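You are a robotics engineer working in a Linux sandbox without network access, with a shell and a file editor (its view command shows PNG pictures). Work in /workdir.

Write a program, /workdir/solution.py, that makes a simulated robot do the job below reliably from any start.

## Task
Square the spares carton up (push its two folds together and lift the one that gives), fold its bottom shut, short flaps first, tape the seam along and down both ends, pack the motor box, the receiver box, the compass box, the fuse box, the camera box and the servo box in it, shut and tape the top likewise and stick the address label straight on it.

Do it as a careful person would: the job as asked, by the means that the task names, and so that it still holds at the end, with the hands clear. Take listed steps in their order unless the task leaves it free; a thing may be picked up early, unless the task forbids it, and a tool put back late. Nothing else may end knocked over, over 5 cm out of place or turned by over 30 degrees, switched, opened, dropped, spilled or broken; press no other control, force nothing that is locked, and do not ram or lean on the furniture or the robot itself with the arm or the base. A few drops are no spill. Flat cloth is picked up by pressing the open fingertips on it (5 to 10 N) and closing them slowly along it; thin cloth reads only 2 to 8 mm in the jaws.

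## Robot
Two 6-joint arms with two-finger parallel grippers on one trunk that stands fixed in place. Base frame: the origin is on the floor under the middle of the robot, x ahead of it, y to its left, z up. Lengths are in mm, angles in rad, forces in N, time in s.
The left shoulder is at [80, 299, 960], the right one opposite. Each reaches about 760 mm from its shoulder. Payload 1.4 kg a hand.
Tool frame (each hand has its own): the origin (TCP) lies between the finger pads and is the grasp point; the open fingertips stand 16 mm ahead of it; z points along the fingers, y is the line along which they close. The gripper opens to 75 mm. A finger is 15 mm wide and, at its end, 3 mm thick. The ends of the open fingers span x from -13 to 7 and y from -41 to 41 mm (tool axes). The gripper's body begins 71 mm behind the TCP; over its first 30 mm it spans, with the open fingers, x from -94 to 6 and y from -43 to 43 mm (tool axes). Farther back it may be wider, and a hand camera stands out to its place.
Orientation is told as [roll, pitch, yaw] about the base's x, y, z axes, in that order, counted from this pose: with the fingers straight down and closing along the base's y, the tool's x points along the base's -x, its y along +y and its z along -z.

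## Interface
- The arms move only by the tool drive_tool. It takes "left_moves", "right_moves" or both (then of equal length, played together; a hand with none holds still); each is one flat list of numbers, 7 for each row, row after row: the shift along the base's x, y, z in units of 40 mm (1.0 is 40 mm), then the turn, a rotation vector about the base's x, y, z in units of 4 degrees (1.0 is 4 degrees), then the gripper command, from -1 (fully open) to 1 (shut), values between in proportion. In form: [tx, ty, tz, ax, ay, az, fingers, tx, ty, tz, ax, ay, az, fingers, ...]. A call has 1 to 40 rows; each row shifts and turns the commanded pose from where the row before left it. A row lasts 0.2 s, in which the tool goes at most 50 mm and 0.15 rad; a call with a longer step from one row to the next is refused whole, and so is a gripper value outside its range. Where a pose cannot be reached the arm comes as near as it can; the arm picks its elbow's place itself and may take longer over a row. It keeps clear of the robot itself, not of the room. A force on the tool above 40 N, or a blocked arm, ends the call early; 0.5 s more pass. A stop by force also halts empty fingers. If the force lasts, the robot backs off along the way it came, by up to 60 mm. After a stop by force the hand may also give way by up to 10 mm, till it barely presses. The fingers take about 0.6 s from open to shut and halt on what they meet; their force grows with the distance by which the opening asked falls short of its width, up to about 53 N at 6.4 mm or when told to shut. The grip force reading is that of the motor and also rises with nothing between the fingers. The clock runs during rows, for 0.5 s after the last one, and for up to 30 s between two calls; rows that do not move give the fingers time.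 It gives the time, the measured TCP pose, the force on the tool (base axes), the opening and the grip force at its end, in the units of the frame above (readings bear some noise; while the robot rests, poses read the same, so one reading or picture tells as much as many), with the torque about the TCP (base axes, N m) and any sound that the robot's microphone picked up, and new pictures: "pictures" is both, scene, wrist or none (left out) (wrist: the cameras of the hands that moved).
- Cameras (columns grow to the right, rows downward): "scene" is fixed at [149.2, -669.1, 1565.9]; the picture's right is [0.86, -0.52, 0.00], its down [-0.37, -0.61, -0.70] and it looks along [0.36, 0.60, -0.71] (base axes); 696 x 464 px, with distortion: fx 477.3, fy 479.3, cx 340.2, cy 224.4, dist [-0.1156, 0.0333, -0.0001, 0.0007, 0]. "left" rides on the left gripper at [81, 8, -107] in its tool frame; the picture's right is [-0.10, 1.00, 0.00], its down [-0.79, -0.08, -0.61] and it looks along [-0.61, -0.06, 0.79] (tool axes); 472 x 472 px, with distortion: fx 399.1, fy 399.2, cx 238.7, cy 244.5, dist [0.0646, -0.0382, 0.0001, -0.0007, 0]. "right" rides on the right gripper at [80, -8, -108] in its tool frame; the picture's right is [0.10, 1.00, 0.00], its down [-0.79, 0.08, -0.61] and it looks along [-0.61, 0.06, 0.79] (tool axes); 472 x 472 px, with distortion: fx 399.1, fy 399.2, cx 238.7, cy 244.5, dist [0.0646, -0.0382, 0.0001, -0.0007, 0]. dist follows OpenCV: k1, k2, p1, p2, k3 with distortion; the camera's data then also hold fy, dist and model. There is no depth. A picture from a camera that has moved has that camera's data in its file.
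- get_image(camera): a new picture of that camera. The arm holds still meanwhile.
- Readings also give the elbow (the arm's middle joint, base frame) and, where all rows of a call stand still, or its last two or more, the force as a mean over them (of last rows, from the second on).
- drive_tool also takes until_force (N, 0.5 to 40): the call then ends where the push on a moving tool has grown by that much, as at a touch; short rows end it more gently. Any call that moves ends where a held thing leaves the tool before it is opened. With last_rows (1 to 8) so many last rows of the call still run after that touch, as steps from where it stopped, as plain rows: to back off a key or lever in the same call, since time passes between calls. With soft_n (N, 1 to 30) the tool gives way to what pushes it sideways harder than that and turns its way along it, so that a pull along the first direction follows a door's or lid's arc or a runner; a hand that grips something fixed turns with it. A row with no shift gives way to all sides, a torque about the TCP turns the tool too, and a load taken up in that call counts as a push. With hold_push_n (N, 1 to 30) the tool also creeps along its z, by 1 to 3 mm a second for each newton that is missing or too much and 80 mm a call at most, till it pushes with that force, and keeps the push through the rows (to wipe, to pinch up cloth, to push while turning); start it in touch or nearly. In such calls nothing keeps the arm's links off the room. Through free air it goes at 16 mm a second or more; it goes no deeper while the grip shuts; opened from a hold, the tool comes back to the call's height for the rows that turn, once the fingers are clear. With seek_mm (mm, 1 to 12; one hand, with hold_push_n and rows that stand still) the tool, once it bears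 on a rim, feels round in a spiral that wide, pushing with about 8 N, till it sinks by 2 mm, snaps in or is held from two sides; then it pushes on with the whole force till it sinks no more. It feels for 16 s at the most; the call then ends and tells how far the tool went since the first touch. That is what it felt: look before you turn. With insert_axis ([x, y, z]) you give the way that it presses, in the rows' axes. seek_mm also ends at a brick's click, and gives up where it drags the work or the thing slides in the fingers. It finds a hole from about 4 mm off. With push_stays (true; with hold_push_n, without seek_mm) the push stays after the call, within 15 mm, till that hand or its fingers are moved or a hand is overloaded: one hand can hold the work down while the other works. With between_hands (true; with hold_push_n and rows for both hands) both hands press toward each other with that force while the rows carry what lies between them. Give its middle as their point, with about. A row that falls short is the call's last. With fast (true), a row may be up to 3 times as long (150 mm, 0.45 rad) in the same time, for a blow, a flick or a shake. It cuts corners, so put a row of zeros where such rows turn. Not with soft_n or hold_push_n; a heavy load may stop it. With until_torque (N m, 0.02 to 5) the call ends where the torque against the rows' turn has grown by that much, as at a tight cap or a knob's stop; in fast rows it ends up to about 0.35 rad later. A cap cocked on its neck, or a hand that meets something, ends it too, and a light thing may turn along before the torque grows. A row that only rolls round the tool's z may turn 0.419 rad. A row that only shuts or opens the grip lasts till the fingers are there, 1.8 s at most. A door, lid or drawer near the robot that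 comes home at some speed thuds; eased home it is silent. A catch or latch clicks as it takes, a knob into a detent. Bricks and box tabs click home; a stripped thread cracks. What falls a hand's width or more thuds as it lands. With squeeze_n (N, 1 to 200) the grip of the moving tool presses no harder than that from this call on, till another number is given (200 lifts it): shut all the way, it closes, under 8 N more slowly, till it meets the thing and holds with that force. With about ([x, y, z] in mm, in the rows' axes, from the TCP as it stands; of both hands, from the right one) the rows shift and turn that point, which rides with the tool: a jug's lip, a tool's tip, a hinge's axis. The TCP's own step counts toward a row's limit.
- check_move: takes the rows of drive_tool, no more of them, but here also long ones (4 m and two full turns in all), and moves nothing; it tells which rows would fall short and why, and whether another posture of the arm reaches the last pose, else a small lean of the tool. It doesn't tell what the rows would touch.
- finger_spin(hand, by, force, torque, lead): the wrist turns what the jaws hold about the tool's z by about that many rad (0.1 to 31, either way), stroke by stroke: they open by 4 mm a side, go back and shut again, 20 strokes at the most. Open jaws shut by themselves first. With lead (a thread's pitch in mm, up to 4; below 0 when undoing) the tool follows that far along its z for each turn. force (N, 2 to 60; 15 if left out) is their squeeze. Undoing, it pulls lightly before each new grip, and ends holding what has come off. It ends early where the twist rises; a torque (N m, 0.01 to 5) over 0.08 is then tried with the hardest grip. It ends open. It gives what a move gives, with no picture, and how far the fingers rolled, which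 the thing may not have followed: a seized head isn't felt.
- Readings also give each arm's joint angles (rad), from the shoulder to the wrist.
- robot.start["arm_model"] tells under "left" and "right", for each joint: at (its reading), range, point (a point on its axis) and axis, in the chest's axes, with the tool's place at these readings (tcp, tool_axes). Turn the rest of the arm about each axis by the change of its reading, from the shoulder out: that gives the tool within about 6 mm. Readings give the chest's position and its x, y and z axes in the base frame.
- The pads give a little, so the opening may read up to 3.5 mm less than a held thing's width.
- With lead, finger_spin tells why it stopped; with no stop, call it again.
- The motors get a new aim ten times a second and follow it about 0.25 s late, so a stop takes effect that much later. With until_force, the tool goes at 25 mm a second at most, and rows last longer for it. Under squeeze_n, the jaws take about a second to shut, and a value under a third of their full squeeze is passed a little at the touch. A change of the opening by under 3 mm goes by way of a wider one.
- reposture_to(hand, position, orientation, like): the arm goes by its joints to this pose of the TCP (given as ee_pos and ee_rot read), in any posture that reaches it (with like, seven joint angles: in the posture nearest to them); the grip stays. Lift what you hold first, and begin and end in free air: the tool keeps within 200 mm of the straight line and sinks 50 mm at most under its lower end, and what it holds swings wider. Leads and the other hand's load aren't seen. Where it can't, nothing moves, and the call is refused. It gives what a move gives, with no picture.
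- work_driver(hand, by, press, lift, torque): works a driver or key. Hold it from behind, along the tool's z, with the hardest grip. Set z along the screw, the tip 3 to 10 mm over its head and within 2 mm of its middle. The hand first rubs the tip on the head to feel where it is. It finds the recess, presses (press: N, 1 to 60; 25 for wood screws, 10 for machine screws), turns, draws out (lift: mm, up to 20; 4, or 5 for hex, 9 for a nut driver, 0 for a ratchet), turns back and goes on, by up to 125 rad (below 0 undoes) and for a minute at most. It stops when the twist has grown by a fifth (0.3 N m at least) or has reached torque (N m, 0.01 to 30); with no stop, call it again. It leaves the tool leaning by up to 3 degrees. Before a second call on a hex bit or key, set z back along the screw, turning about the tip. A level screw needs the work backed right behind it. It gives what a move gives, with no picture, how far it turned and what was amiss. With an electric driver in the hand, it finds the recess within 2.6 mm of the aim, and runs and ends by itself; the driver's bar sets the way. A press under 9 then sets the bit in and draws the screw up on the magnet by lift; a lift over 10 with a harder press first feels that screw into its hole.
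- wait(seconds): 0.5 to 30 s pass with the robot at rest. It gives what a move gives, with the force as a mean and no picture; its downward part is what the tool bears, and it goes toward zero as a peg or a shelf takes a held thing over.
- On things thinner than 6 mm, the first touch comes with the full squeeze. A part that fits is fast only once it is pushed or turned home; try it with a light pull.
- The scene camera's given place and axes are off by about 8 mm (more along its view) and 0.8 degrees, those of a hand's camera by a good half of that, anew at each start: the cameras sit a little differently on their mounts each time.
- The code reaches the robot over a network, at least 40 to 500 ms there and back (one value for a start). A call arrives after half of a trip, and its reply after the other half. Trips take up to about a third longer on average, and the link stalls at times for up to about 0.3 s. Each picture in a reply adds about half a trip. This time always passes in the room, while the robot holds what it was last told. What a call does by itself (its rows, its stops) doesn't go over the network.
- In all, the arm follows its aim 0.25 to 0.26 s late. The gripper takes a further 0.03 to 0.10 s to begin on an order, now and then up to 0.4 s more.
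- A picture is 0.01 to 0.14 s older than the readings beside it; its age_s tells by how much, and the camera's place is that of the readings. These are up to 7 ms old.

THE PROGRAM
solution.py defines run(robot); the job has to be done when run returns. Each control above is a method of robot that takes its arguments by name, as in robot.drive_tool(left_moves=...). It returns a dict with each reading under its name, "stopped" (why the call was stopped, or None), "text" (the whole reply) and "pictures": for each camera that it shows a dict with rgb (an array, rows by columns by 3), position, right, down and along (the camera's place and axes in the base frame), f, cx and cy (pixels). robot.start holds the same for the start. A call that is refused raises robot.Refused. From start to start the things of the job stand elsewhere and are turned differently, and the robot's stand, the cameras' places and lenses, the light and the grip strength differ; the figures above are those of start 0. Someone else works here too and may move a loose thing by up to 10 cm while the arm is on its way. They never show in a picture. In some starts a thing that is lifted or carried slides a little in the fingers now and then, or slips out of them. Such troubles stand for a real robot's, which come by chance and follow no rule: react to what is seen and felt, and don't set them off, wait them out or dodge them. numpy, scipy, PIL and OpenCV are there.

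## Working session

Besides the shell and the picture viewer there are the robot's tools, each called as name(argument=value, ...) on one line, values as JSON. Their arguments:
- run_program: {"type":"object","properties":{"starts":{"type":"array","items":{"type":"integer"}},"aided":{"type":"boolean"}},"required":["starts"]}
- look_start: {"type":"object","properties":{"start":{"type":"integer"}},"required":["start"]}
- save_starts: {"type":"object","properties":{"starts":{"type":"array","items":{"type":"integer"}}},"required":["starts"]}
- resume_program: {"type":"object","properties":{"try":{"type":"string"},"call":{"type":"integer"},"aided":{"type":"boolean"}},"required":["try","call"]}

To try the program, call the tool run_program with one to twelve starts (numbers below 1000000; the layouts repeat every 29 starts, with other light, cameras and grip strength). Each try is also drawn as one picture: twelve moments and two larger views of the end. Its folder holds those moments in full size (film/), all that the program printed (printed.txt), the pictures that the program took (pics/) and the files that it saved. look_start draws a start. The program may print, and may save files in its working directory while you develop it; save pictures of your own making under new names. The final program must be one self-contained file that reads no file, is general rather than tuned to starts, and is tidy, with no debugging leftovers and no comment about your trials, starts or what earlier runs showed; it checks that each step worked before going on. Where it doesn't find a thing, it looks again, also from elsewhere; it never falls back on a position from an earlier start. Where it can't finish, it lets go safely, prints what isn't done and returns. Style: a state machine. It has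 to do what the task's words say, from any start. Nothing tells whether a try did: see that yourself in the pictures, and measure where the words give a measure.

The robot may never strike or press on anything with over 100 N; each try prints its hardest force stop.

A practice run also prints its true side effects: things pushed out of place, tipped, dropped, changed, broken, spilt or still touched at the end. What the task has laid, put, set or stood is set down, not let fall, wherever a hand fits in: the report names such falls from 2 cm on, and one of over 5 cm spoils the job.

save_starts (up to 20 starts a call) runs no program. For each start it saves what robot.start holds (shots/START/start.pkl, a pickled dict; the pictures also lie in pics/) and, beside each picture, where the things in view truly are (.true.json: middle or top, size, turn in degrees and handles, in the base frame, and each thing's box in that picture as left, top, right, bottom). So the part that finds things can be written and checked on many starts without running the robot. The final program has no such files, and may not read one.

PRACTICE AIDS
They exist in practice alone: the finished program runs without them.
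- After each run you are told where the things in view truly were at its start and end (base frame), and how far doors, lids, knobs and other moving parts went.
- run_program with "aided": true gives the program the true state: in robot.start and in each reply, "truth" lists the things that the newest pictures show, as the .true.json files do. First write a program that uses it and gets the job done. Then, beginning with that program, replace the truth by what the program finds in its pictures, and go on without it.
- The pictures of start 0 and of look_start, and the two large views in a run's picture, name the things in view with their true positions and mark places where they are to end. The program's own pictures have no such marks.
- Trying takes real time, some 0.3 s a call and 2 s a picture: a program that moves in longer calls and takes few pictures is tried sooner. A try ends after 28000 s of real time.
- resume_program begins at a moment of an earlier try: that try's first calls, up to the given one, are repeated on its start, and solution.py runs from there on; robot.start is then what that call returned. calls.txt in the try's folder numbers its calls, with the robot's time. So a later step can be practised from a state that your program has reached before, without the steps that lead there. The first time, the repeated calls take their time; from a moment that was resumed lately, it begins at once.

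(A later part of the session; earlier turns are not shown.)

run_program(starts=[55,41,37,38,47,46,53,35,45,56,42,49], aided=true)

```text
start 55: the program ran to its end; ended at 592 s after 320 calls; force stops 0; side effects: spares carton back bottom is still touched; spares carton front bottom is still touched; picture: runs/052_start55/film.png
truly, at the start (base frame, mm): spares carton middle [493.0, 65.0, 742.0], turned -84.0 degrees; motor box middle [559.0, 250.0, 759.0], turned 99.0 degrees; spares carton inside top [449.0, 60.0, 823.0], turned -84.0 degrees; receiver box middle [495.0, 455.0, 752.0], turned -120.0 degrees; compass box middle [391.0, 389.0, 754.0], turned -139.0 degrees; fuse box middle [685.0, 299.0, 753.0], turned -138.0 degrees; camera box middle [744.0, 430.0, 758.0], turned 113.0 degrees; servo box middle [586.0, 412.0, 754.0], turned 1.0 degrees; spares carton back bottom flap middle [420.0, -104.0, 751.0], turned to 0.0 degrees (shut 90.0, open 0.0); spares carton front bottom flap middle [403.0, 55.0, 742.0], turned to 0.0 degrees (shut 90.0, open 0.0); spares carton left bottom flap middle [403.0, 85.0, 748.0], turned to 0.0 degrees (shut 90.0, open 0.0); spares carton left wall middle [490.0, 95.0, 748.0], turned to 2.0 degrees (shut 90.0, open 0.0); spares carton back wall middle [510.0, -94.0, 751.0], turned to 178.0 degrees (shut 90.0, open 0.0); spares carton left top flap middle [577.0, 104.0, 748.0], turned to 0.0 degrees (shut 90.0, open 0.0); spares carton front top flap middle [584.0, 75.0, 742.0], turned to 0.0 degrees (shut 90.0, open 0.0); spares carton back top flap middle [601.0, -84.0, 751.0], turned to 0.0 degrees (shut 90.0, open 0.0)
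truly, at the end (base frame, mm): spares carton middle [403.0, -69.0, 871.0], turned -43.0 degrees; motor box middle [401.0, 529.0, 759.0], turned 136.0 degrees; spares carton inside top [459.0, -9.0, 916.0], turned -43.0 degrees; receiver box middle [495.0, 455.0, 752.0], turned -120.0 degrees; compass box middle [391.0, 389.0, 754.0], turned -139.0 degrees; fuse box middle [560.0, 316.0, 753.0], turned -147.0 degrees; camera box middle [744.0, 430.0, 758.0], turned 113.0 degrees; servo box middle [586.0, 412.0, 754.0], turned 1.0 degrees; spares carton left bottom flap middle [408.0, 36.0, 915.0], turned to 94.5 degrees (shut 90.0, open 0.0); spares carton front bottom flap middle [431.0, -39.0, 922.0], turned to 90.4 degrees (shut 90.0, open 0.0); spares carton back bottom flap middle [492.0, 16.0, 922.0], turned to 90.4 degrees (shut 90.0, open 0.0); spares carton left wall middle [380.0, 65.0, 871.0], turned to 87.6 degrees (shut 90.0, open 0.0); spares carton right bottom flap middle [514.0, -59.0, 915.0], turned to 94.8 degrees (shut 90.0, open 0.0); spares carton back wall middle [520.0, 46.0, 871.0], turned to 92.4 degrees (shut 90.0, open 0.0); spares carton right wall middle [543.0, -88.0, 871.0], turned to 87.6 degrees (shut 90.0, open 0.0); spares carton left top flap middle [380.0, 65.0, 784.0], turned to 0.0 degrees (shut 90.0, open 0.0)
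truly, parts that move: spares carton back bottom flap turns from 90 (shut) to 0 (open) degrees: 0 at the start, 0 to 90.4 on the way, 90.4 at the end; spares carton front bottom flap turns from 90 (shut) to 0 (open) degrees: 0 at the start, 0 to 90.5 on the way, 90.4 at the end; spares carton left bottom flap turns from 90 (shut) to 0 (open) degrees: 0 at the start, 0 to 172 on the way, 94.5 at the end; spares carton left wall turns from 90 (shut) to 0 (open) degrees: 2 at the start, 2 to 135 on the way, 87.6 at the end; spares carton back wall turns from 90 (shut) to 0 (open) degrees: 178 at the start, 45 to 178 on the way, 92.4 at the end; spares carton left top flap turns from 90 (shut) to 0 (open) degrees: 0 at the start, 0 to 0 on the way, 0 at the end; spares carton front top flap turns from 90 (shut) to 0 (open) degrees: 0 at the start, -0.6 to 0.1 on the way, -0.6 at the end; spares carton back top flap turns from 90 (shut) to 0 (open) degrees: 0 at the start, -0.1 to 4.3 on the way, 1.9 at the end
tape_seam: the tape does not stick
fetch_gun: the carton does not look shut
fetch_gun: the carton does not look shut
fetch_gun: the carton does not look shut

start 41: the program ran to its end; ended at 1038 s after 538 calls; force stops 0; side effects: none; picture: runs/052_start41/film.png
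truly, at the start (base frame, mm): spares carton middle [514.0, 153.0, 742.0], turned -102.0 degrees; motor box middle [547.0, 407.0, 759.0], turned 29.0 degrees; spares carton inside top [470.0, 162.0, 823.0], turned -102.0 degrees; receiver box middle [464.0, 452.0, 752.0], turned -100.0 degrees; compass box middle [501.0, 323.0, 754.0], turned 129.0 degrees; fuse box middle [712.0, 104.0, 753.0], turned 114.0 degrees; camera box middle [700.0, 355.0, 758.0], turned -82.0 degrees; servo box middle [630.0, 488.0, 754.0], turned -67.0 degrees; address label middle [629.0, -458.0, 815.0], turned -110.0 degrees; spares carton back bottom flap middle [392.0, 16.0, 751.0], turned to 0.0 degrees (shut 90.0, open 0.0); spares carton back wall middle [481.0, -3.0, 751.0], turned to 178.0 degrees (shut 90.0, open 0.0); spares carton front bottom flap middle [424.0, 172.0, 742.0], turned to 0.0 degrees (shut 90.0, open 0.0); spares carton left bottom flap middle [434.0, 201.0, 748.0], turned to 0.0 degrees (shut 90.0, open 0.0); spares carton back top flap middle [571.0, -22.0, 751.0], turned to 0.0 degrees (shut 90.0, open 0.0); spares carton left wall middle [520.0, 183.0, 748.0], turned to 2.0 degrees (shut 90.0, open 0.0); red tape gun middle [552.0, -271.0, 769.0], turned 10.0 degrees
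truly, at the end (base frame, mm): spares carton middle [539.0, 17.0, 792.0], turned -99.0 degrees; address label middle [425.0, 9.0, 845.0], turned -10.0 degrees; spares carton left wall middle [476.0, 137.0, 792.0], turned to 87.6 degrees (shut 90.0, open 0.0); spares carton left top flap middle [471.0, 97.0, 836.0], turned to 94.2 degrees (shut 90.0, open 0.0); red tape gun middle [552.0, -271.0, 769.0], turned 10.0 degrees; spares carton right wall middle [440.0, -84.0, 792.0], turned to 87.7 degrees (shut 90.0, open 0.0); spares carton back top flap middle [417.0, 30.0, 843.0], turned to 90.2 degrees (shut 90.0, open 0.0); spares carton back wall middle [377.0, 37.0, 792.0], turned to 92.3 degrees (shut 90.0, open 0.0); spares carton right top flap middle [445.0, -44.0, 836.0], turned to 94.4 degrees (shut 90.0, open 0.0); label feeder middle [654.0, -467.0, 777.0], turned -110.0 degrees
truly, parts that move: spares carton back bottom flap turns from 90 (shut) to 0 (open) degrees: 0 at the start, -0.7 to 90.4 on the way, 90 at the end; spares carton back wall turns from 90 (shut) to 0 (open) degrees: 178 at the start, 45 to 178 on the way, 92.3 at the end; spares carton front bottom flap turns from 90 (shut) to 0 (open) degrees: 0 at the start, -1.2 to 90.4 on the way, 90 at the end; spares carton left bottom flap turns from 90 (shut) to 0 (open) degrees: 0 at the start, 0 to 172 on the way, 89.8 at the end; spares carton back top flap turns from 90 (shut) to 0 (open) degrees: 0 at the start, -1 to 90.4 on the way, 90.2 at the end; spares carton left wall turns from 90 (shut) to 0 (open) degrees: 2 at the start, 2 to 135 on the way, 87.6 at the end; spares carton left top flap turns from 90 (shut) to 0 (open) degrees: 0 at the start, -113.9 to 172 on the way, 94.2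 at the end; spares carton front top flap turns from 90 (shut) to 0 (open) degrees: 0 at the start, 0 to 90.4 on the way, 90.3 at the end

start 37: the program ran to its end; ended at 1367 s after 643 calls; force stops 0; side effects: none; picture: runs/052_start37/film.png
truly, at the start (base frame, mm): spares carton middle [446.0, 34.0, 742.0], turned 21.0 degrees; motor box middle [554.0, 264.0, 759.0], turned -103.0 degrees; spares carton inside top [461.0, -7.0, 823.0], turned 21.0 degrees; receiver box middle [360.0, 256.0, 752.0], turned 112.0 degrees; compass box middle [328.0, 410.0, 754.0], turned 9.0 degrees; fuse box middle [455.0, 419.0, 753.0], turned 67.0 degrees; camera box middle [673.0, 424.0, 758.0], turned 3.0 degrees; servo box middle [456.0, 287.0, 754.0], turned -145.0 degrees; address label middle [556.0, -489.0, 815.0], turned -60.0 degrees; spares carton left wall middle [417.0, 24.0, 748.0], turned to 2.0 degrees (shut 90.0, open 0.0); spares carton left bottom flap middle [448.0, -58.0, 748.0], turned to 0.0 degrees (shut 90.0, open 0.0); spares carton left top flap middle [387.0, 106.0, 748.0], turned to 0.0 degrees (shut 90.0, open 0.0); spares carton front bottom flap middle [478.0, -51.0, 742.0], turned to 0.0 degrees (shut 90.0, open 0.0); spares carton front top flap middle [413.0, 120.0, 742.0], turned to 0.0 degrees (shut 90.0, open 0.0); spares carton back top flap middle [563.0, 176.0, 751.0], turned to 0.0 degrees (shut 90.0, open 0.0); red tape gun middle [502.0, -271.0, 769.0], turned 10.0 degrees
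truly, at the end (base frame, mm): spares carton middle [527.0, 35.0, 792.0], turned -89.0 degrees; address label middle [416.0, 9.0, 845.0], turned 0.0 degrees; red tape gun middle [501.0, -269.0, 769.0], turned 10.0 degrees; spares carton left wall middle [443.0, 143.0, 792.0], turned to 88.6 degrees (shut 90.0, open 0.0); spares carton left top flap middle [445.0, 103.0, 836.0], turned to 94.9 degrees (shut 90.0, open 0.0); label feeder middle [579.0, -476.0, 777.0], turned -60.0 degrees; spares carton right wall middle [448.0, -81.0, 792.0], turned to 88.6 degrees (shut 90.0, open 0.0); spares carton back top flap middle [404.0, 28.0, 843.0], turned to 90.4 degrees (shut 90.0, open 0.0); spares carton right top flap middle [446.0, -40.0, 835.0], turned to 96.0 degrees (shut 90.0, open 0.0); spares carton back wall middle [364.0, 28.0, 792.0], turned to 91.4 degrees (shut 90.0, open 0.0)
truly, parts that move: spares carton left wall turns from 90 (shut) to 0 (open) degrees: 2 at the start, 2 to 135 on the way, 88.6 at the end; spares carton left bottom flap turns from 90 (shut) to 0 (open) degrees: 0 at the start, 0 to 172 on the way, 89.8 at the end; spares carton left top flap turns from 90 (shut) to 0 (open) degrees: 0 at the start, -113.5 to 172 on the way, 94.9 at the end; spares carton front bottom flap turns from 90 (shut) to 0 (open) degrees: 0 at the start, -0.5 to 90.7 on the way, 90 at the end; spares carton front top flap turns from 90 (shut) to 0 (open) degrees: 0 at the start, -1.9 to 90.6 on the way, 90.4 at the end; spares carton back top flap turns from 90 (shut) to 0 (open) degrees: 0 at the start, 0 to 90.6 on the way, 90.4 at the end; spares carton back wall turns from 90 (shut) to 0 (open) degrees: 178 at the start, 45 to 178 on the way, 91.4 at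 the end; spares carton right top flap turns from 90 (shut) to 0 (open) degrees: -0 at the start, -120.2 to 172 on the way, 96 at the end
fetch_gun: the carton does not look shut

start 38: the program ran to its end; ended at 1028 s after 560 calls; force stops 0; side effects: none; picture: runs/052_start38/film.png
truly, at the start (base frame, mm): spares carton middle [456.0, 119.0, 742.0], turned -60.0 degrees; motor box middle [700.0, 351.0, 759.0], turned -55.0 degrees; spares carton inside top [418.0, 97.0, 823.0], turned -60.0 degrees; receiver box middle [613.0, 396.0, 752.0], turned 20.0 degrees; compass box middle [702.0, 268.0, 754.0], turned -63.0 degrees; fuse box middle [352.0, 440.0, 753.0], turned 88.0 degrees; camera box middle [511.0, 343.0, 758.0], turned -123.0 degrees; servo box middle [565.0, 487.0, 754.0], turned 27.0 degrees; address label middle [591.0, -422.0, 815.0], turned -97.0 degrees; spares carton left bottom flap middle [366.0, 101.0, 748.0], turned to 0.0 degrees (shut 90.0, open 0.0); spares carton front bottom flap middle [377.0, 73.0, 742.0], turned to 0.0 degrees (shut 90.0, open 0.0); spares carton back bottom flap middle [458.0, -65.0, 751.0], turned to 0.0 degrees (shut 90.0, open 0.0); spares carton left wall middle [441.0, 145.0, 748.0], turned to 2.0 degrees (shut 90.0, open 0.0); spares carton right bottom flap middle [476.0, -89.0, 745.0], turned to -0.0 degrees (shut 90.0, open 0.0); spares carton back wall middle [537.0, -19.0, 751.0], turned to 178.0 degrees (shut 90.0, open 0.0); spares carton left top flap middle [517.0, 189.0, 748.0], turned to 0.0 degrees (shut 90.0, open 0.0)
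truly, at the end (base frame, mm): spares carton middle [529.0, 20.0, 792.0], turned -95.0 degrees; address label middle [413.0, 0.0, 845.0], turned -6.0 degrees; spares carton left wall middle [456.0, 135.0, 792.0], turned to 87.7 degrees (shut 90.0, open 0.0); spares carton left top flap middle [454.0, 95.0, 836.0], turned to 93.9 degrees (shut 90.0, open 0.0); red tape gun middle [502.0, -222.0, 769.0], turned 10.0 degrees; label feeder middle [616.0, -425.0, 777.0], turned -97.0 degrees; spares carton right wall middle [438.0, -88.0, 792.0], turned to 87.7 degrees (shut 90.0, open 0.0); spares carton back top flap middle [406.0, 24.0, 843.0], turned to 90.2 degrees (shut 90.0, open 0.0); spares carton right top flap middle [440.0, -47.0, 836.0], turned to 94.0 degrees (shut 90.0, open 0.0); spares carton back wall middle [365.0, 27.0, 792.0], turned to 92.3 degrees (shut 90.0, open 0.0)
truly, parts that move: spares carton left bottom flap turns from 90 (shut) to 0 (open) degrees: 0 at the start, 0 to 172 on the way, 89.8 at the end; spares carton front bottom flap turns from 90 (shut) to 0 (open) degrees: 0 at the start, 0 to 90.4 on the way, 90.3 at the end; spares carton back bottom flap turns from 90 (shut) to 0 (open) degrees: 0 at the start, 0 to 90.4 on the way, 90 at the end; spares carton left wall turns from 90 (shut) to 0 (open) degrees: 2 at the start, 2 to 135 on the way, 87.7 at the end; spares carton right bottom flap turns from 90 (shut) to 0 (open) degrees: -0 at the start, -0 to 172 on the way, 89.7 at the end; spares carton back wall turns from 90 (shut) to 0 (open) degrees: 178 at the start, 45 to 178 on the way, 92.3 at the end; spares carton left top flap turns from 90 (shut) to 0 (open) degrees: 0 at the start, -112.8 to 172 on the way, 93.9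 at the end; spares carton front top flap turns from 90 (shut) to 0 (open) degrees: 0 at the start, 0 to 90.4 on the way, 90.3 at the end

start 47: the program ran to its end; ended at 1166 s after 644 calls; force stops 0; side effects: none; picture: runs/052_start47/film.png
truly, at the start (base frame, mm): spares carton middle [449.0, 7.0, 742.0], turned -79.0 degrees; motor box middle [567.0, 178.0, 759.0], turned -46.0 degrees; spares carton inside top [406.0, -1.0, 823.0], turned -79.0 degrees; receiver box middle [579.0, 368.0, 752.0], turned -130.0 degrees; compass box middle [369.0, 176.0, 754.0], turned -71.0 degrees; fuse box middle [451.0, 269.0, 753.0], turned 109.0 degrees; camera box middle [370.0, 287.0, 758.0], turned 43.0 degrees; servo box middle [656.0, 233.0, 754.0], turned -177.0 degrees; address label middle [458.0, -548.0, 815.0], turned -99.0 degrees; spares carton front bottom flap middle [360.0, -10.0, 742.0], turned to 0.0 degrees (shut 90.0, open 0.0); spares carton left bottom flap middle [358.0, 20.0, 748.0], turned to 0.0 degrees (shut 90.0, open 0.0); spares carton back bottom flap middle [389.0, -167.0, 751.0], turned to 0.0 degrees (shut 90.0, open 0.0); spares carton left wall middle [444.0, 37.0, 748.0], turned to 2.0 degrees (shut 90.0, open 0.0); spares carton right bottom flap middle [399.0, -196.0, 745.0], turned to -0.0 degrees (shut 90.0, open 0.0); spares carton left top flap middle [530.0, 53.0, 748.0], turned to 0.0 degrees (shut 90.0, open 0.0); spares carton back wall middle [479.0, -150.0, 751.0], turned to 178.0 degrees (shut 90.0, open 0.0)
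truly, at the end (base frame, mm): spares carton middle [534.0, 25.0, 792.0], turned -102.0 degrees; address label middle [415.0, 21.0, 845.0], turned -13.0 degrees; label feeder middle [484.0, -552.0, 777.0], turned -99.0 degrees; red tape gun middle [502.0, -371.0, 769.0], turned 10.0 degrees; spares carton back top flap middle [413.0, 45.0, 843.0], turned to 90.2 degrees (shut 90.0, open 0.0); spares carton back wall middle [373.0, 53.0, 792.0], turned to 92.3 degrees (shut 90.0, open 0.0); spares carton right wall middle [430.0, -70.0, 792.0], turned to 87.7 degrees (shut 90.0, open 0.0); spares carton right top flap middle [437.0, -30.0, 837.0], turned to 93.6 degrees (shut 90.0, open 0.0)
truly, parts that move: spares carton front bottom flap turns from 90 (shut) to 0 (open) degrees: 0 at the start, 0 to 90.4 on the way, 90 at the end; spares carton left bottom flap turns from 90 (shut) to 0 (open) degrees: 0 at the start, 0 to 172 on the way, 89.8 at the end; spares carton back bottom flap turns from 90 (shut) to 0 (open) degrees: 0 at the start, 0 to 90.4 on the way, 90 at the end; spares carton left wall turns from 90 (shut) to 0 (open) degrees: 2 at the start, 2 to 135 on the way, 87.7 at the end; spares carton right bottom flap turns from 90 (shut) to 0 (open) degrees: -0 at the start, -0 to 172 on the way, 89.7 at the end; spares carton left top flap turns from 90 (shut) to 0 (open) degrees: 0 at the start, -113.7 to 172 on the way, 93.9 at the end; spares carton back wall turns from 90 (shut) to 0 (open) degrees: 178 at the start, 45 to 178 on the way, 92.3 at the end; spares carton front top flap turns from 90 (shut) to 0 (open) degrees: 0 at the start, -1.5 to 90.4 on the way, 90.3 at the end
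open_carton: the folds do not give
open_carton: the folds do not give

start 46: the program ran to its end; ended at 1037 s after 517 calls; force stops 0; side effects: none; picture: runs/052_start46/film.png
truly, at the start (base frame, mm): spares carton middle [398.0, 206.0, 742.0], turned -67.0 degrees; motor box middle [344.0, 455.0, 759.0], turned 1.0 degrees; spares carton inside top [357.0, 189.0, 823.0], turned -67.0 degrees; receiver box middle [266.0, 528.0, 752.0], turned 140.0 degrees; compass box middle [512.0, 532.0, 754.0], turned -45.0 degrees; fuse box middle [421.0, 397.0, 753.0], turned 7.0 degrees; camera box middle [569.0, 263.0, 758.0], turned -133.0 degrees; servo box middle [595.0, 365.0, 754.0], turned -16.0 degrees; address label middle [388.0, -388.0, 815.0], turned -86.0 degrees; spares carton back bottom flap middle [376.0, 23.0, 751.0], turned to 0.0 degrees (shut 90.0, open 0.0); spares carton front bottom flap middle [314.0, 170.0, 742.0], turned to 0.0 degrees (shut 90.0, open 0.0); spares carton back wall middle [460.0, 58.0, 751.0], turned to 178.0 degrees (shut 90.0, open 0.0); spares carton left bottom flap middle [306.0, 200.0, 748.0], turned to 0.0 degrees (shut 90.0, open 0.0); spares carton left wall middle [386.0, 234.0, 748.0], turned to 2.0 degrees (shut 90.0, open 0.0); red tape gun middle [402.0, -221.0, 769.0], turned 10.0 degrees; spares carton left top flap middle [467.0, 267.0, 748.0], turned to 0.0 degrees (shut 90.0, open 0.0)
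truly, at the end (base frame, mm): spares carton middle [537.0, 18.0, 792.0], turned -105.0 degrees; address label middle [419.0, 25.0, 845.0], turned -15.0 degrees; label feeder middle [414.0, -386.0, 777.0], turned -86.0 degrees; red tape gun middle [403.0, -220.0, 769.0], turned 10.0 degrees; spares carton left wall middle [487.0, 145.0, 792.0], turned to 87.7 degrees (shut 90.0, open 0.0); spares carton left top flap middle [478.0, 105.0, 836.0], turned to 94.3 degrees (shut 90.0, open 0.0); spares carton back top flap middle [417.0, 45.0, 843.0], turned to 90.2 degrees (shut 90.0, open 0.0); spares carton back wall middle [378.0, 56.0, 792.0], turned to 92.3 degrees (shut 90.0, open 0.0); spares carton right wall middle [428.0, -71.0, 792.0], turned to 87.7 degrees (shut 90.0, open 0.0); spares carton right top flap middle [437.0, -31.0, 836.0], turned to 93.8 degrees (shut 90.0, open 0.0)
truly, parts that move: spares carton back bottom flap turns from 90 (shut) to 0 (open) degrees: 0 at the start, -0.5 to 90.4 on the way, 90 at the end; spares carton front bottom flap turns from 90 (shut) to 0 (open) degrees: 0 at the start, -1.3 to 90.4 on the way, 90 at the end; spares carton back wall turns from 90 (shut) to 0 (open) degrees: 178 at the start, 45 to 178 on the way, 92.3 at the end; spares carton left bottom flap turns from 90 (shut) to 0 (open) degrees: 0 at the start, 0 to 172 on the way, 89.7 at the end; spares carton left wall turns from 90 (shut) to 0 (open) degrees: 2 at the start, 2 to 135 on the way, 87.7 at the end; spares carton left top flap turns from 90 (shut) to 0 (open) degrees: 0 at the start, -113.8 to 172 on the way, 94.3 at the end; spares carton front top flap turns from 90 (shut) to 0 (open) degrees: 0 at the start, 0 to 90.4 on the way, 90.3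 at the end; spares carton back top flap turns from 90 (shut) to 0 (open) degrees: 0 at the start, 0 to 90.4 on the way, 90.2 at the end

start 53: the program ran to its end; ended at 985 s after 544 calls; force stops 0; side effects: none; picture: runs/052_start53/film.png
truly, at the start (base frame, mm): spares carton middle [501.0, 145.0, 742.0], turned -84.0 degrees; motor box middle [605.0, 343.0, 759.0], turned -7.0 degrees; spares carton inside top [457.0, 141.0, 823.0], turned -84.0 degrees; receiver box middle [407.0, 548.0, 752.0], turned 4.0 degrees; compass box middle [681.0, 321.0, 754.0], turned 103.0 degrees; fuse box middle [450.0, 390.0, 753.0], turned 166.0 degrees; camera box middle [491.0, 505.0, 758.0], turned -39.0 degrees; servo box middle [709.0, 467.0, 754.0], turned 23.0 degrees; address label middle [620.0, -398.0, 815.0], turned -102.0 degrees; spares carton back bottom flap middle [425.0, -23.0, 751.0], turned to 0.0 degrees (shut 90.0, open 0.0); spares carton right bottom flap middle [432.0, -52.0, 745.0], turned to -0.0 degrees (shut 90.0, open 0.0); spares carton front bottom flap middle [410.0, 136.0, 742.0], turned to 0.0 degrees (shut 90.0, open 0.0); spares carton left bottom flap middle [411.0, 167.0, 748.0], turned to 0.0 degrees (shut 90.0, open 0.0); spares carton back wall middle [516.0, -14.0, 751.0], turned to 178.0 degrees (shut 90.0, open 0.0); spares carton left wall middle [498.0, 175.0, 748.0], turned to 2.0 degrees (shut 90.0, open 0.0); red tape gun middle [502.0, -221.0, 769.0], turned 10.0 degrees
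truly, at the end (base frame, mm): spares carton middle [524.0, 24.0, 792.0], turned -100.0 degrees; address label middle [407.0, 17.0, 845.0], turned -10.0 degrees; spares carton left wall middle [461.0, 145.0, 792.0], turned to 87.7 degrees (shut 90.0, open 0.0); red tape gun middle [498.0, -222.0, 769.0], turned 10.0 degrees; spares carton right wall middle [424.0, -76.0, 792.0], turned to 87.7 degrees (shut 90.0, open 0.0); spares carton back top flap middle [402.0, 38.0, 843.0], turned to 90.2 degrees (shut 90.0, open 0.0); spares carton back wall middle [361.0, 45.0, 792.0], turned to 92.3 degrees (shut 90.0, open 0.0); spares carton right top flap middle [429.0, -36.0, 836.0], turned to 94.5 degrees (shut 90.0, open 0.0); label feeder middle [645.0, -404.0, 777.0], turned -102.0 degrees
truly, parts that move: spares carton back bottom flap turns from 90 (shut) to 0 (open) degrees: 0 at the start, -1.2 to 90.4 on the way, 90 at the end; spares carton right bottom flap turns from 90 (shut) to 0 (open) degrees: -0 at the start, -0 to 172 on the way, 89.7 at the end; spares carton front bottom flap turns from 90 (shut) to 0 (open) degrees: 0 at the start, -1.4 to 90.4 on the way, 90 at the end; spares carton left bottom flap turns from 90 (shut) to 0 (open) degrees: 0 at the start, 0 to 172 on the way, 89.7 at the end; spares carton back wall turns from 90 (shut) to 0 (open) degrees: 178 at the start, 45 to 178 on the way, 92.3 at the end; spares carton left wall turns from 90 (shut) to 0 (open) degrees: 2 at the start, 2 to 135 on the way, 87.7 at the end; spares carton left top flap turns from 90 (shut) to 0 (open) degrees: 0 at the start, -113.3 to 172 on the way, 94 at the end; spares carton front top flap turns from 90 (shut) to 0 (open) degrees: 0 at the start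, -0.5 to 90.4 on the way, 90.3 at the end

start 35: the program ran to its end; ended at 1572 s after 694 calls; force stops 0; side effects: none; picture: runs/052_start35/film.png
truly, at the start (base frame, mm): spares carton middle [367.0, 86.0, 742.0], turned -86.0 degrees; motor box middle [259.0, 331.0, 759.0], turned -134.0 degrees; spares carton inside top [323.0, 83.0, 823.0], turned -86.0 degrees; receiver box middle [352.0, 472.0, 752.0], turned 131.0 degrees; compass box middle [486.0, 279.0, 754.0], turned 154.0 degrees; fuse box middle [442.0, 368.0, 753.0], turned -83.0 degrees; camera box middle [434.0, 461.0, 758.0], turned 172.0 degrees; servo box middle [603.0, 336.0, 754.0], turned -21.0 degrees; spares carton back bottom flap middle [286.0, -79.0, 751.0], turned to 0.0 degrees (shut 90.0, open 0.0); spares carton back wall middle [377.0, -73.0, 751.0], turned to 178.0 degrees (shut 90.0, open 0.0); spares carton front bottom flap middle [276.0, 81.0, 742.0], turned to 0.0 degrees (shut 90.0, open 0.0); spares carton left bottom flap middle [278.0, 111.0, 748.0], turned to 0.0 degrees (shut 90.0, open 0.0); spares carton left wall middle [365.0, 116.0, 748.0], turned to 2.0 degrees (shut 90.0, open 0.0); spares carton back top flap middle [468.0, -68.0, 751.0], turned to 0.0 degrees (shut 90.0, open 0.0); spares carton front top flap middle [458.0, 92.0, 742.0], turned to 0.0 degrees (shut 90.0, open 0.0); spares carton left top flap middle [453.0, 122.0, 748.0], turned to 0.0 degrees (shut 90.0, open 0.0)
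truly, at the end (base frame, mm): spares carton middle [536.0, 41.0, 792.0], turned -97.0 degrees; address label middle [416.0, 27.0, 845.0], turned -9.0 degrees; red tape gun middle [401.0, -270.0, 769.0], turned 10.0 degrees; label feeder middle [529.0, -459.0, 777.0], turned -78.0 degrees; spares carton left wall middle [468.0, 159.0, 792.0], turned to 88.3 degrees (shut 90.0, open 0.0); spares carton left top flap middle [464.0, 119.0, 836.0], turned to 94.9 degrees (shut 90.0, open 0.0); spares carton back top flap middle [413.0, 51.0, 843.0], turned to 90.3 degrees (shut 90.0, open 0.0); spares carton back wall middle [373.0, 56.0, 792.0], turned to 91.7 degrees (shut 90.0, open 0.0); spares carton right wall middle [441.0, -63.0, 792.0], turned to 88.3 degrees (shut 90.0, open 0.0); spares carton right top flap middle [445.0, -22.0, 837.0], turned to 93.5 degrees (shut 90.0, open 0.0)
truly, parts that move: spares carton back bottom flap turns from 90 (shut) to 0 (open) degrees: 0 at the start, 0 to 90.5 on the way, 90 at the end; spares carton back wall turns from 90 (shut) to 0 (open) degrees: 178 at the start, 45 to 178 on the way, 91.7 at the end; spares carton front bottom flap turns from 90 (shut) to 0 (open) degrees: 0 at the start, 0 to 90.6 on the way, 90 at the end; spares carton left bottom flap turns from 90 (shut) to 0 (open) degrees: 0 at the start, 0 to 172 on the way, 89.7 at the end; spares carton left wall turns from 90 (shut) to 0 (open) degrees: 2 at the start, 2 to 135 on the way, 88.3 at the end; spares carton back top flap turns from 90 (shut) to 0 (open) degrees: 0 at the start, 0 to 90.4 on the way, 90.3 at the end; spares carton front top flap turns from 90 (shut) to 0 (open) degrees: 0 at the start, -2.2 to 90.5 on the way, 90.4 at the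 end; spares carton left top flap turns from 90 (shut) to 0 (open) degrees: 0 at the start, -113.4 to 172 on the way, 94.9 at the end
fetch_gun: a move ended early: stopped in row 8 (right hand): the held thing left the tool; the commanded pose is now the measured one
tape_seam: the tape does not stick
return_gun: a move ended early: out of reach

start 45: the program ran to its end; ended at 1080 s after 525 calls; force stops 0; side effects: none; picture: runs/052_start45/film.png
truly, at the start (base frame, mm): spares carton middle [478.0, 4.0, 742.0], turned -91.0 degrees; motor box middle [453.0, 282.0, 759.0], turned -61.0 degrees; spares carton inside top [434.0, 4.0, 823.0], turned -91.0 degrees; receiver box middle [367.0, 335.0, 752.0], turned 23.0 degrees; compass box middle [697.0, 340.0, 754.0], turned -107.0 degrees; fuse box middle [541.0, 243.0, 753.0], turned 46.0 degrees; camera box middle [484.0, 429.0, 758.0], turned 114.0 degrees; servo box middle [647.0, 205.0, 754.0], turned -122.0 degrees; address label middle [483.0, -576.0, 815.0], turned -93.0 degrees; spares carton back bottom flap middle [385.0, -155.0, 751.0], turned to 0.0 degrees (shut 90.0, open 0.0); spares carton right bottom flap middle [388.0, -185.0, 745.0], turned to -0.0 degrees (shut 90.0, open 0.0); spares carton front bottom flap middle [387.0, 5.0, 742.0], turned to 0.0 degrees (shut 90.0, open 0.0); spares carton left bottom flap middle [391.0, 35.0, 748.0], turned to 0.0 degrees (shut 90.0, open 0.0); spares carton back wall middle [476.0, -156.0, 751.0], turned to 178.0 degrees (shut 90.0, open 0.0); spares carton right wall middle [476.0, -187.0, 745.0], turned to 2.0 degrees (shut 90.0, open 0.0); spares carton left wall middle [479.0, 34.0, 748.0], turned to 2.0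 degrees (shut 90.0, open 0.0)
truly, at the end (base frame, mm): spares carton middle [505.0, 91.0, 792.0], turned -56.0 degrees; motor box middle [409.0, 45.0, 790.0], turned 25.0 degrees; camera box middle [468.0, 66.0, 793.0], turned 115.0 degrees; servo box middle [456.0, 84.0, 760.0], turned -68.0 degrees; address label middle [483.0, -576.0, 815.0], turned -93.0 degrees; spares carton left top flap middle [399.0, 106.0, 856.0], turned to 65.1 degrees (shut 90.0, open 0.0); spares carton right top flap middle [479.0, -18.0, 829.0], turned to 103.9 degrees (shut 90.0, open 0.0); spares carton left wall middle [377.0, 135.0, 792.0], turned to 87.6 degrees (shut 90.0, open 0.0); spares carton right wall middle [502.0, -50.0, 792.0], turned to 87.6 degrees (shut 90.0, open 0.0); spares carton back top flap middle [373.0, -6.0, 884.0], turned to -1.2 degrees (shut 90.0, open 0.0); spares carton front top flap middle [506.0, 92.0, 884.0], turned to -1.3 degrees (shut 90.0, open 0.0); spares carton left bottom flap middle [401.0, 103.0, 745.0], turned to 89.7 degrees (shut 90.0, open 0.0); spares carton back wall middle [373.0, -6.0, 792.0], turned to 92.4 degrees (shut 90.0, open 0.0); carton leaflet middle [834.0, -140.0, 873.0], turned -84.0 degrees; red tape gun middle [414.0, -422.0, 769.0], turned 32.0 degrees
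truly, parts that move: spares carton back bottom flap turns from 90 (shut) to 0 (open) degrees: 0 at the start, 0 to 90.4 on the way, 90 at the end; spares carton right bottom flap turns from 90 (shut) to 0 (open) degrees: -0 at the start, -0 to 172 on the way, 89.7 at the end; spares carton front bottom flap turns from 90 (shut) to 0 (open) degrees: 0 at the start, 0 to 90.4 on the way, 90 at the end; spares carton left bottom flap turns from 90 (shut) to 0 (open) degrees: 0 at the start, 0 to 172 on the way, 89.7 at the end; spares carton back wall turns from 90 (shut) to 0 (open) degrees: 178 at the start, 45 to 178 on the way, 92.4 at the end; spares carton right wall turns from 90 (shut) to 0 (open) degrees: 2 at the start, 2 to 135 on the way, 87.6 at the end; spares carton left wall turns from 90 (shut) to 0 (open) degrees: 2 at the start, 2 to 135 on the way, 87.6 at the end; spares carton left top flap turns from 90 (shut) to 0 (open) degrees: 0 at the start, -114.7 to 111.3 on the way, 65.1 at the end
fold_short_flaps: a short flap does not go down
fold_short_flaps: a short flap does not go down
fold_short_flaps: a short flap does not go down
fold_short_flaps: a short flap does not go down

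start 56: the program ran to its end; ended at 1157 s after 617 calls; force stops 1, the hardest at 40 N; side effects: none; picture: runs/052_start56/film.png
truly, at the start (base frame, mm): spares carton middle [467.0, 146.0, 742.0], turned -67.0 degrees; motor box middle [657.0, 297.0, 759.0], turned 73.0 degrees; spares carton inside top [426.0, 129.0, 823.0], turned -67.0 degrees; receiver box middle [470.0, 574.0, 752.0], turned -64.0 degrees; compass box middle [740.0, 381.0, 754.0], turned 3.0 degrees; fuse box middle [434.0, 389.0, 753.0], turned -83.0 degrees; camera box middle [568.0, 533.0, 758.0], turned -78.0 degrees; servo box middle [536.0, 355.0, 754.0], turned -1.0 degrees; address label middle [524.0, -400.0, 815.0], turned -78.0 degrees; spares carton back bottom flap middle [447.0, -37.0, 751.0], turned to 0.0 degrees (shut 90.0, open 0.0); spares carton front bottom flap middle [383.0, 110.0, 742.0], turned to 0.0 degrees (shut 90.0, open 0.0); spares carton left bottom flap middle [375.0, 139.0, 748.0], turned to 0.0 degrees (shut 90.0, open 0.0); spares carton right bottom flap middle [462.0, -63.0, 745.0], turned to -0.0 degrees (shut 90.0, open 0.0); spares carton back wall middle [530.0, -1.0, 751.0], turned to 178.0 degrees (shut 90.0, open 0.0); spares carton left wall middle [455.0, 174.0, 748.0], turned to 2.0 degrees (shut 90.0, open 0.0); spares carton back top flap middle [614.0, 36.0, 751.0], turned to 0.0 degrees (shut 90.0, open 0.0)
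truly, at the end (base frame, mm): spares carton middle [537.0, 28.0, 792.0], turned -95.0 degrees; address label middle [423.0, 10.0, 845.0], turned -6.0 degrees; label feeder middle [550.0, -395.0, 777.0], turned -78.0 degrees; spares carton left wall middle [464.0, 144.0, 792.0], turned to 88.5 degrees (shut 90.0, open 0.0); spares carton left top flap middle [462.0, 104.0, 836.0], turned to 94.0 degrees (shut 90.0, open 0.0); spares carton back top flap middle [414.0, 34.0, 843.0], turned to 90.3 degrees (shut 90.0, open 0.0); spares carton right wall middle [446.0, -79.0, 792.0], turned to 88.5 degrees (shut 90.0, open 0.0); red tape gun middle [550.0, -221.0, 769.0], turned 10.0 degrees; spares carton back wall middle [374.0, 37.0, 792.0], turned to 91.5 degrees (shut 90.0, open 0.0); spares carton right top flap middle [449.0, -38.0, 837.0], turned to 93.5 degrees (shut 90.0, open 0.0)
truly, parts that move: spares carton back bottom flap turns from 90 (shut) to 0 (open) degrees: 0 at the start, 0 to 90.5 on the way, 90 at the end; spares carton front bottom flap turns from 90 (shut) to 0 (open) degrees: 0 at the start, 0 to 90.6 on the way, 90 at the end; spares carton left bottom flap turns from 90 (shut) to 0 (open) degrees: 0 at the start, 0 to 172 on the way, 89.7 at the end; spares carton right bottom flap turns from 90 (shut) to 0 (open) degrees: -0 at the start, -0 to 172 on the way, 89.8 at the end; spares carton back wall turns from 90 (shut) to 0 (open) degrees: 178 at the start, 45 to 178 on the way, 91.5 at the end; spares carton left wall turns from 90 (shut) to 0 (open) degrees: 2 at the start, 2 to 135 on the way, 88.5 at the end; spares carton back top flap turns from 90 (shut) to 0 (open) degrees: 0 at the start, -0.9 to 90.5 on the way, 90.3 at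 the end; spares carton left top flap turns from 90 (shut) to 0 (open) degrees: 0 at the start, -111 to 172 on the way, 94 at the end
tape_seam: the roller is off its way

start 42: the program ran to its end; ended at 1058 s after 538 calls; force stops 0; side effects: none; picture: runs/052_start42/film.png
truly, at the start (base frame, mm): motor box middle [482.0, 271.0, 759.0], turned 174.0 degrees; spares carton inside top [343.0, 55.0, 823.0], turned -90.0 degrees; receiver box middle [401.0, 418.0, 752.0], turned 80.0 degrees; compass box middle [283.0, 333.0, 754.0], turned 94.0 degrees; fuse box middle [575.0, 170.0, 753.0], turned -13.0 degrees; camera box middle [575.0, 35.0, 758.0], turned -144.0 degrees; servo box middle [490.0, 413.0, 754.0], turned -66.0 degrees; address label middle [473.0, -480.0, 815.0], turned -90.0 degrees; red tape gun middle [402.0, -321.0, 769.0], turned 10.0 degrees; label feeder middle [499.0, -480.0, 777.0], turned -90.0 degrees; spares carton right wall middle [388.0, -135.0, 745.0], turned to 2.0 degrees (shut 90.0, open 0.0); spares carton back bottom flap middle [297.0, -105.0, 751.0], turned to 0.0 degrees (shut 90.0, open 0.0); spares carton back wall middle [388.0, -105.0, 751.0], turned to 178.0 degrees (shut 90.0, open 0.0); spares carton right top flap middle [475.0, -135.0, 745.0], turned to -0.0 degrees (shut 90.0, open 0.0); spares carton back top flap middle [479.0, -105.0, 751.0], turned to 0.0 degrees (shut 90.0, open 0.0); purple plug middle [501.0, 730.0, 746.0], turned -90.0 degrees
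truly, at the end (base frame, mm): spares carton middle [520.0, 11.0, 792.0], turned -101.0 degrees; address label middle [405.0, 4.0, 845.0], turned -12.0 degrees; red tape gun middle [399.0, -319.0, 769.0], turned 10.0 degrees; label feeder middle [499.0, -480.0, 777.0], turned -90.0 degrees; spares carton left wall middle [460.0, 133.0, 792.0], turned to 87.6 degrees (shut 90.0, open 0.0); spares carton left top flap middle [454.0, 93.0, 836.0], turned to 94.2 degrees (shut 90.0, open 0.0); spares carton right wall middle [419.0, -87.0, 792.0], turned to 87.6 degrees (shut 90.0, open 0.0); spares carton right top flap middle [425.0, -47.0, 838.0], turned to 91.7 degrees (shut 90.0, open 0.0); spares carton back top flap middle [399.0, 27.0, 843.0], turned to 90.2 degrees (shut 90.0, open 0.0); spares carton back wall middle [359.0, 35.0, 792.0], turned to 92.4 degrees (shut 90.0, open 0.0)
truly, parts that move: spares carton right wall turns from 90 (shut) to 0 (open) degrees: 2 at the start, 2 to 92.1 on the way, 87.6 at the end; spares carton back bottom flap turns from 90 (shut) to 0 (open) degrees: 0 at the start, 0 to 90.4 on the way, 90 at the end; spares carton back wall turns from 90 (shut) to 0 (open) degrees: 178 at the start, 45 to 178 on the way, 92.4 at the end; spares carton right top flap turns from 90 (shut) to 0 (open) degrees: -0 at the start, -117.1 to 169 on the way, 91.7 at the end; spares carton back top flap turns from 90 (shut) to 0 (open) degrees: 0 at the start, -0.7 to 90.4 on the way, 90.2 at the end; spares carton left bottom flap turns from 90 (shut) to 0 (open) degrees: 0 at the start, 0 to 172 on the way, 89.7 at the end; spares carton left top flap turns from 90 (shut) to 0 (open) degrees: 0 at the start, -112.6 to 172 on the way, 94.2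 at the end; spares carton left wall turns from 90 (shut) to 0 (open) degrees: 2 at the start, 2 to 135 on the way, 87.6 at the end

start 49: the program ran to its end; ended at 557 s after 251 calls; force stops 0; side effects: spares carton back bottom is still touched; spares carton front bottom is still touched; picture: runs/052_start49/film.png
truly, at the start (base frame, mm): spares carton middle [391.0, 176.0, 742.0], turned -4.0 degrees; motor box middle [483.0, 443.0, 759.0], turned 49.0 degrees; spares carton inside top [388.0, 131.0, 823.0], turned -4.0 degrees; receiver box middle [607.0, 395.0, 752.0], turned 154.0 degrees; compass box middle [408.0, 381.0, 754.0], turned -85.0 degrees; fuse box middle [315.0, 425.0, 753.0], turned -24.0 degrees; camera box middle [537.0, 561.0, 758.0], turned 162.0 degrees; servo box middle [316.0, 528.0, 754.0], turned 179.0 degrees; address label middle [424.0, -408.0, 815.0], turned -113.0 degrees; spares carton left bottom flap middle [356.0, 91.0, 748.0], turned to 0.0 degrees (shut 90.0, open 0.0); spares carton front bottom flap middle [385.0, 85.0, 742.0], turned to 0.0 degrees (shut 90.0, open 0.0); spares carton left top flap middle [367.0, 265.0, 748.0], turned to 0.0 degrees (shut 90.0, open 0.0); spares carton left wall middle [361.0, 178.0, 748.0], turned to 2.0 degrees (shut 90.0, open 0.0); spares carton front top flap middle [397.0, 267.0, 742.0], turned to 0.0 degrees (shut 90.0, open 0.0); spares carton back bottom flap middle [545.0, 74.0, 751.0], turned to 0.0 degrees (shut 90.0, open 0.0); red tape gun middle [452.0, -221.0, 769.0], turned 10.0 degrees
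truly, at the end (base frame, mm): motor box middle [483.0, 443.0, 759.0], turned 49.0 degrees; spares carton inside top [395.0, -76.0, 916.0], turned -29.0 degrees; receiver box middle [607.0, 395.0, 752.0], turned 154.0 degrees; compass box middle [408.0, 381.0, 754.0], turned -85.0 degrees; fuse box middle [315.0, 425.0, 753.0], turned -24.0 degrees; camera box middle [537.0, 561.0, 758.0], turned 162.0 degrees; servo box middle [316.0, 528.0, 754.0], turned 179.0 degrees; spares carton back bottom flap middle [438.0, -10.0, 963.0], turned to 3.1 degrees (shut 90.0, open 0.0); spares carton right bottom flap middle [461.0, -111.0, 914.0], turned to 95.7 degrees (shut 90.0, open 0.0); spares carton front bottom flap middle [375.0, -113.0, 928.0], turned to 80.5 degrees (shut 90.0, open 0.0); spares carton back wall middle [440.0, -7.0, 871.0], turned to 92.4 degrees (shut 90.0, open 0.0); spares carton left bottom flap middle [334.0, -45.0, 914.0], turned to 95.1 degrees (shut 90.0, open 0.0); spares carton left wall middle [299.0, -24.0, 871.0], turned to 87.6 degrees (shut 90.0, open 0.0); spares carton back top flap middle [441.0, -6.0, 780.0], turned to -2.4 degrees (shut 90.0, open 0.0); spares carton left top flap middle [300.0, -24.0, 784.0], turned to 0.2 degrees (shut 90.0, open 0.0); label feeder middle [448.0, -419.0, 777.0], turned -113.0 degrees
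truly, parts that move: spares carton left bottom flap turns from 90 (shut) to 0 (open) degrees: 0 at the start, 0 to 172 on the way, 95.1 at the end; spares carton front bottom flap turns from 90 (shut) to 0 (open) degrees: 0 at the start, -1.5 to 90.4 on the way, 80.5 at the end; spares carton left top flap turns from 90 (shut) to 0 (open) degrees: 0 at the start, 0 to 0.4 on the way, 0.2 at the end; spares carton left wall turns from 90 (shut) to 0 (open) degrees: 2 at the start, 2 to 135 on the way, 87.6 at the end; spares carton front top flap turns from 90 (shut) to 0 (open) degrees: 0 at the start, 0 to 1.9 on the way, 0.7 at the end; spares carton back bottom flap turns from 90 (shut) to 0 (open) degrees: 0 at the start, -1.4 to 12.8 on the way, 3.1 at the end; spares carton back top flap turns from 90 (shut) to 0 (open) degrees: 0 at the start, -2.7 to 1.1 on the way, -2.4 at the end; spares carton back wall turns from 90 (shut) to 0 (open) degrees: 178 at the start, 45 to 178 on the way, 92.4 at the end
fold_long_flaps: the long flaps do not lie flat
fold_long_flaps: no free way for the left arm
fold_long_flaps: the long flaps do not lie flat
fold_long_flaps: a move ended early: stopped in row 25 (right hand): the arm was blocked (hand on something outside); the commanded pose is now the measured one
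```

```bash
cd /workdir && dev/sm 052_start55; dev/sm 052_start49; dev/sm 052_start45; dev/sm 052_start37 | grep -o "fold_long.\{0,200\}TROUBLE.\{0,120\}"; dev/sm 052_start35; dev/sm 052_start56 | grep -o ".\{80\}TROUBLE.\{0,160\}"; dev/sm 052_start47 | cut -c1-420
```

```text
--- 052_start55:  survey #0 park_gun #31 clear_boxes #46#61#76 centre_carton #77#86 open_carton #92 square_carton #99#112 stand_carton #118#127 fold_short_flaps #133 fold_long_flaps #144 fetch_gun #171 tape_seam #183 !! TROUBLE the tape does not stick fold_long_flaps #221  see[236, 238, 239] NONE carton[443 -17 871] D136 sh92 fl[nan nan nan 0 90 95 90 94] sup0.65/262 fetch_gun #253  see[255, 256, 257] NONE carton[445 -15 871] D136 sh92 fl[nan nan nan 0 90 95 90 94] sup0.98/137 !! TROUBLE the carton does not look shut fold_long_flaps #269 fetch_gun #283  see[285, 286, 287] NONE carton[446 -14 871] D136 sh92 fl[4 nan nan 0 90 nan 90 94] sup0.98/136 !! TROUBLE the carton does not look shut fold_long_flaps #299 fetch_gun #313  see[315, 316, 317] NONE carton[447 -13 871] D137 sh92 fl[nan nan nan 0 90 95 90 94] sup0.98/140 !! TROUBLE the carton does not look shut end #320
--- 052_start49:  survey #0 park_gun #31 clear_boxes #46 centre_carton #47#56#65 open_carton #71 square_carton #78#91 stand_carton #97#106 fold_short_flaps #112 fold_long_flaps #123 !! TROUBLE the long flaps do not lie flat fold_long_flaps #160  see[162, 164, 165] NONE carton[381 -127 871] D168 sh92 fl[-1 0 nan 0 2 96 51 95] sup0.24/274 !! TROUBLE no free way for the left arm fold_long_flaps #182 !! TROUBLE the long flaps do not lie flat fold_long_flaps #221  see[223, 225, 226] NONE carton[368 -129 871] D163 sh92 fl[-1 nan nan 0 2 96 53 95] sup0.57/308 !! TROUBLE stopped in row 25 (right hand): the arm was blocked (hand on something outside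) end #251
--- 052_start45:  survey #0 park_gun #31 clear_boxes #46#61#76#91 centre_carton #92#101 open_carton #107 square_carton #114#127  see[129, 131, 132] NONE carton[444 50 824] D91 sh87 fl[0 0 0 0 nan 0 0 0] sup0.84/234 stand_carton #138#147 fold_short_flaps #153 fold_long_flaps #162 fetch_gun #189 tape_seam #201 stow_gun #224 lay_carton #232#246 stand_carton #252#261 spread_flaps #267 pack #272#293#313#333#351  see[354] NONE receiver[377 263 752] y27 sup0.38/55 pack #374#393 fold_short_flaps #413 !! TROUBLE a short flap does not go down fold_short_flaps #440 !! TROUBLE a short flap does not go down fold_short_flaps #467 !! TROUBLE a short flap does not go down fold_short_flaps #507 !! TROUBLE a short flap does not go down end #525
fold_long_flaps #173 fetch_gun #200  see[202, 203, 204] NONE carton[439 -14 871] D148 sh92 fl[nan nan -2 0 90 96 90 95] sup0.60/179 !! TROUBLE the carton does not look shut fold_long_flaps #216 fetch_gun #243 tape_seam #255 stow_gun #278 lay_carton #286  see[288
--- 052_start35:  survey #0 park_gun #31 clear_boxes #46#61 centre_carton #62#71 open_carton #77 square_carton #84#97 stand_carton #103#112 fold_short_flaps #118 fold_long_flaps #129 fetch_gun #156 !! TROUBLE stopped in row 8 (right hand): the held thing left the tool fold_long_flaps #179 fetch_gun #205 tape_seam #219 stow_gun #242 lay_carton #250#264 stand_carton #270#279 spread_flaps #285 pack #290#314#330#350#369#389#409#425 fold_short_flaps #445 fold_long_flaps #461 fetch_gun #487 tape_seam #499 !! TROUBLE the tape does not stick fold_long_flaps #533 fetch_gun #560 tape_seam #572 stow_gun #594 turn_for_label #602 return_gun #621  see[623] NONE gun[291 -449 769] y56 sup0.68/176 !! TROUBLE out of reach return_gun #650 peel_label #665 stick_label #677 retire #692 end #694
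114 fold_short_flaps #120 fold_long_flaps #131 fetch_gun #158 tape_seam #170 !! TROUBLE the roller is off its way fold_long_flaps #205 fetch_gun #232 tape_seam #245 stow_gun #266 lay_carton #274#288 stand_carton #294#303 spread_flaps #309 pack #31
--- 052_start47:  survey #0 park_gun #31 clear_boxes #46#61#76#91#106#121 centre_carton #122#131 open_carton #137 !! TROUBLE the folds do not give square_carton #159 centre_carton #165 open_carton #166 !! TROUBLE the folds do not give square_carton #188 centre_carton #194 open_carton #195 square_carton #204#217 stand_carton #223#232 fold_short_flaps #238 fold_long_flaps #247 fetch_gun #274 tape_seam #286 stow_gun #31
```

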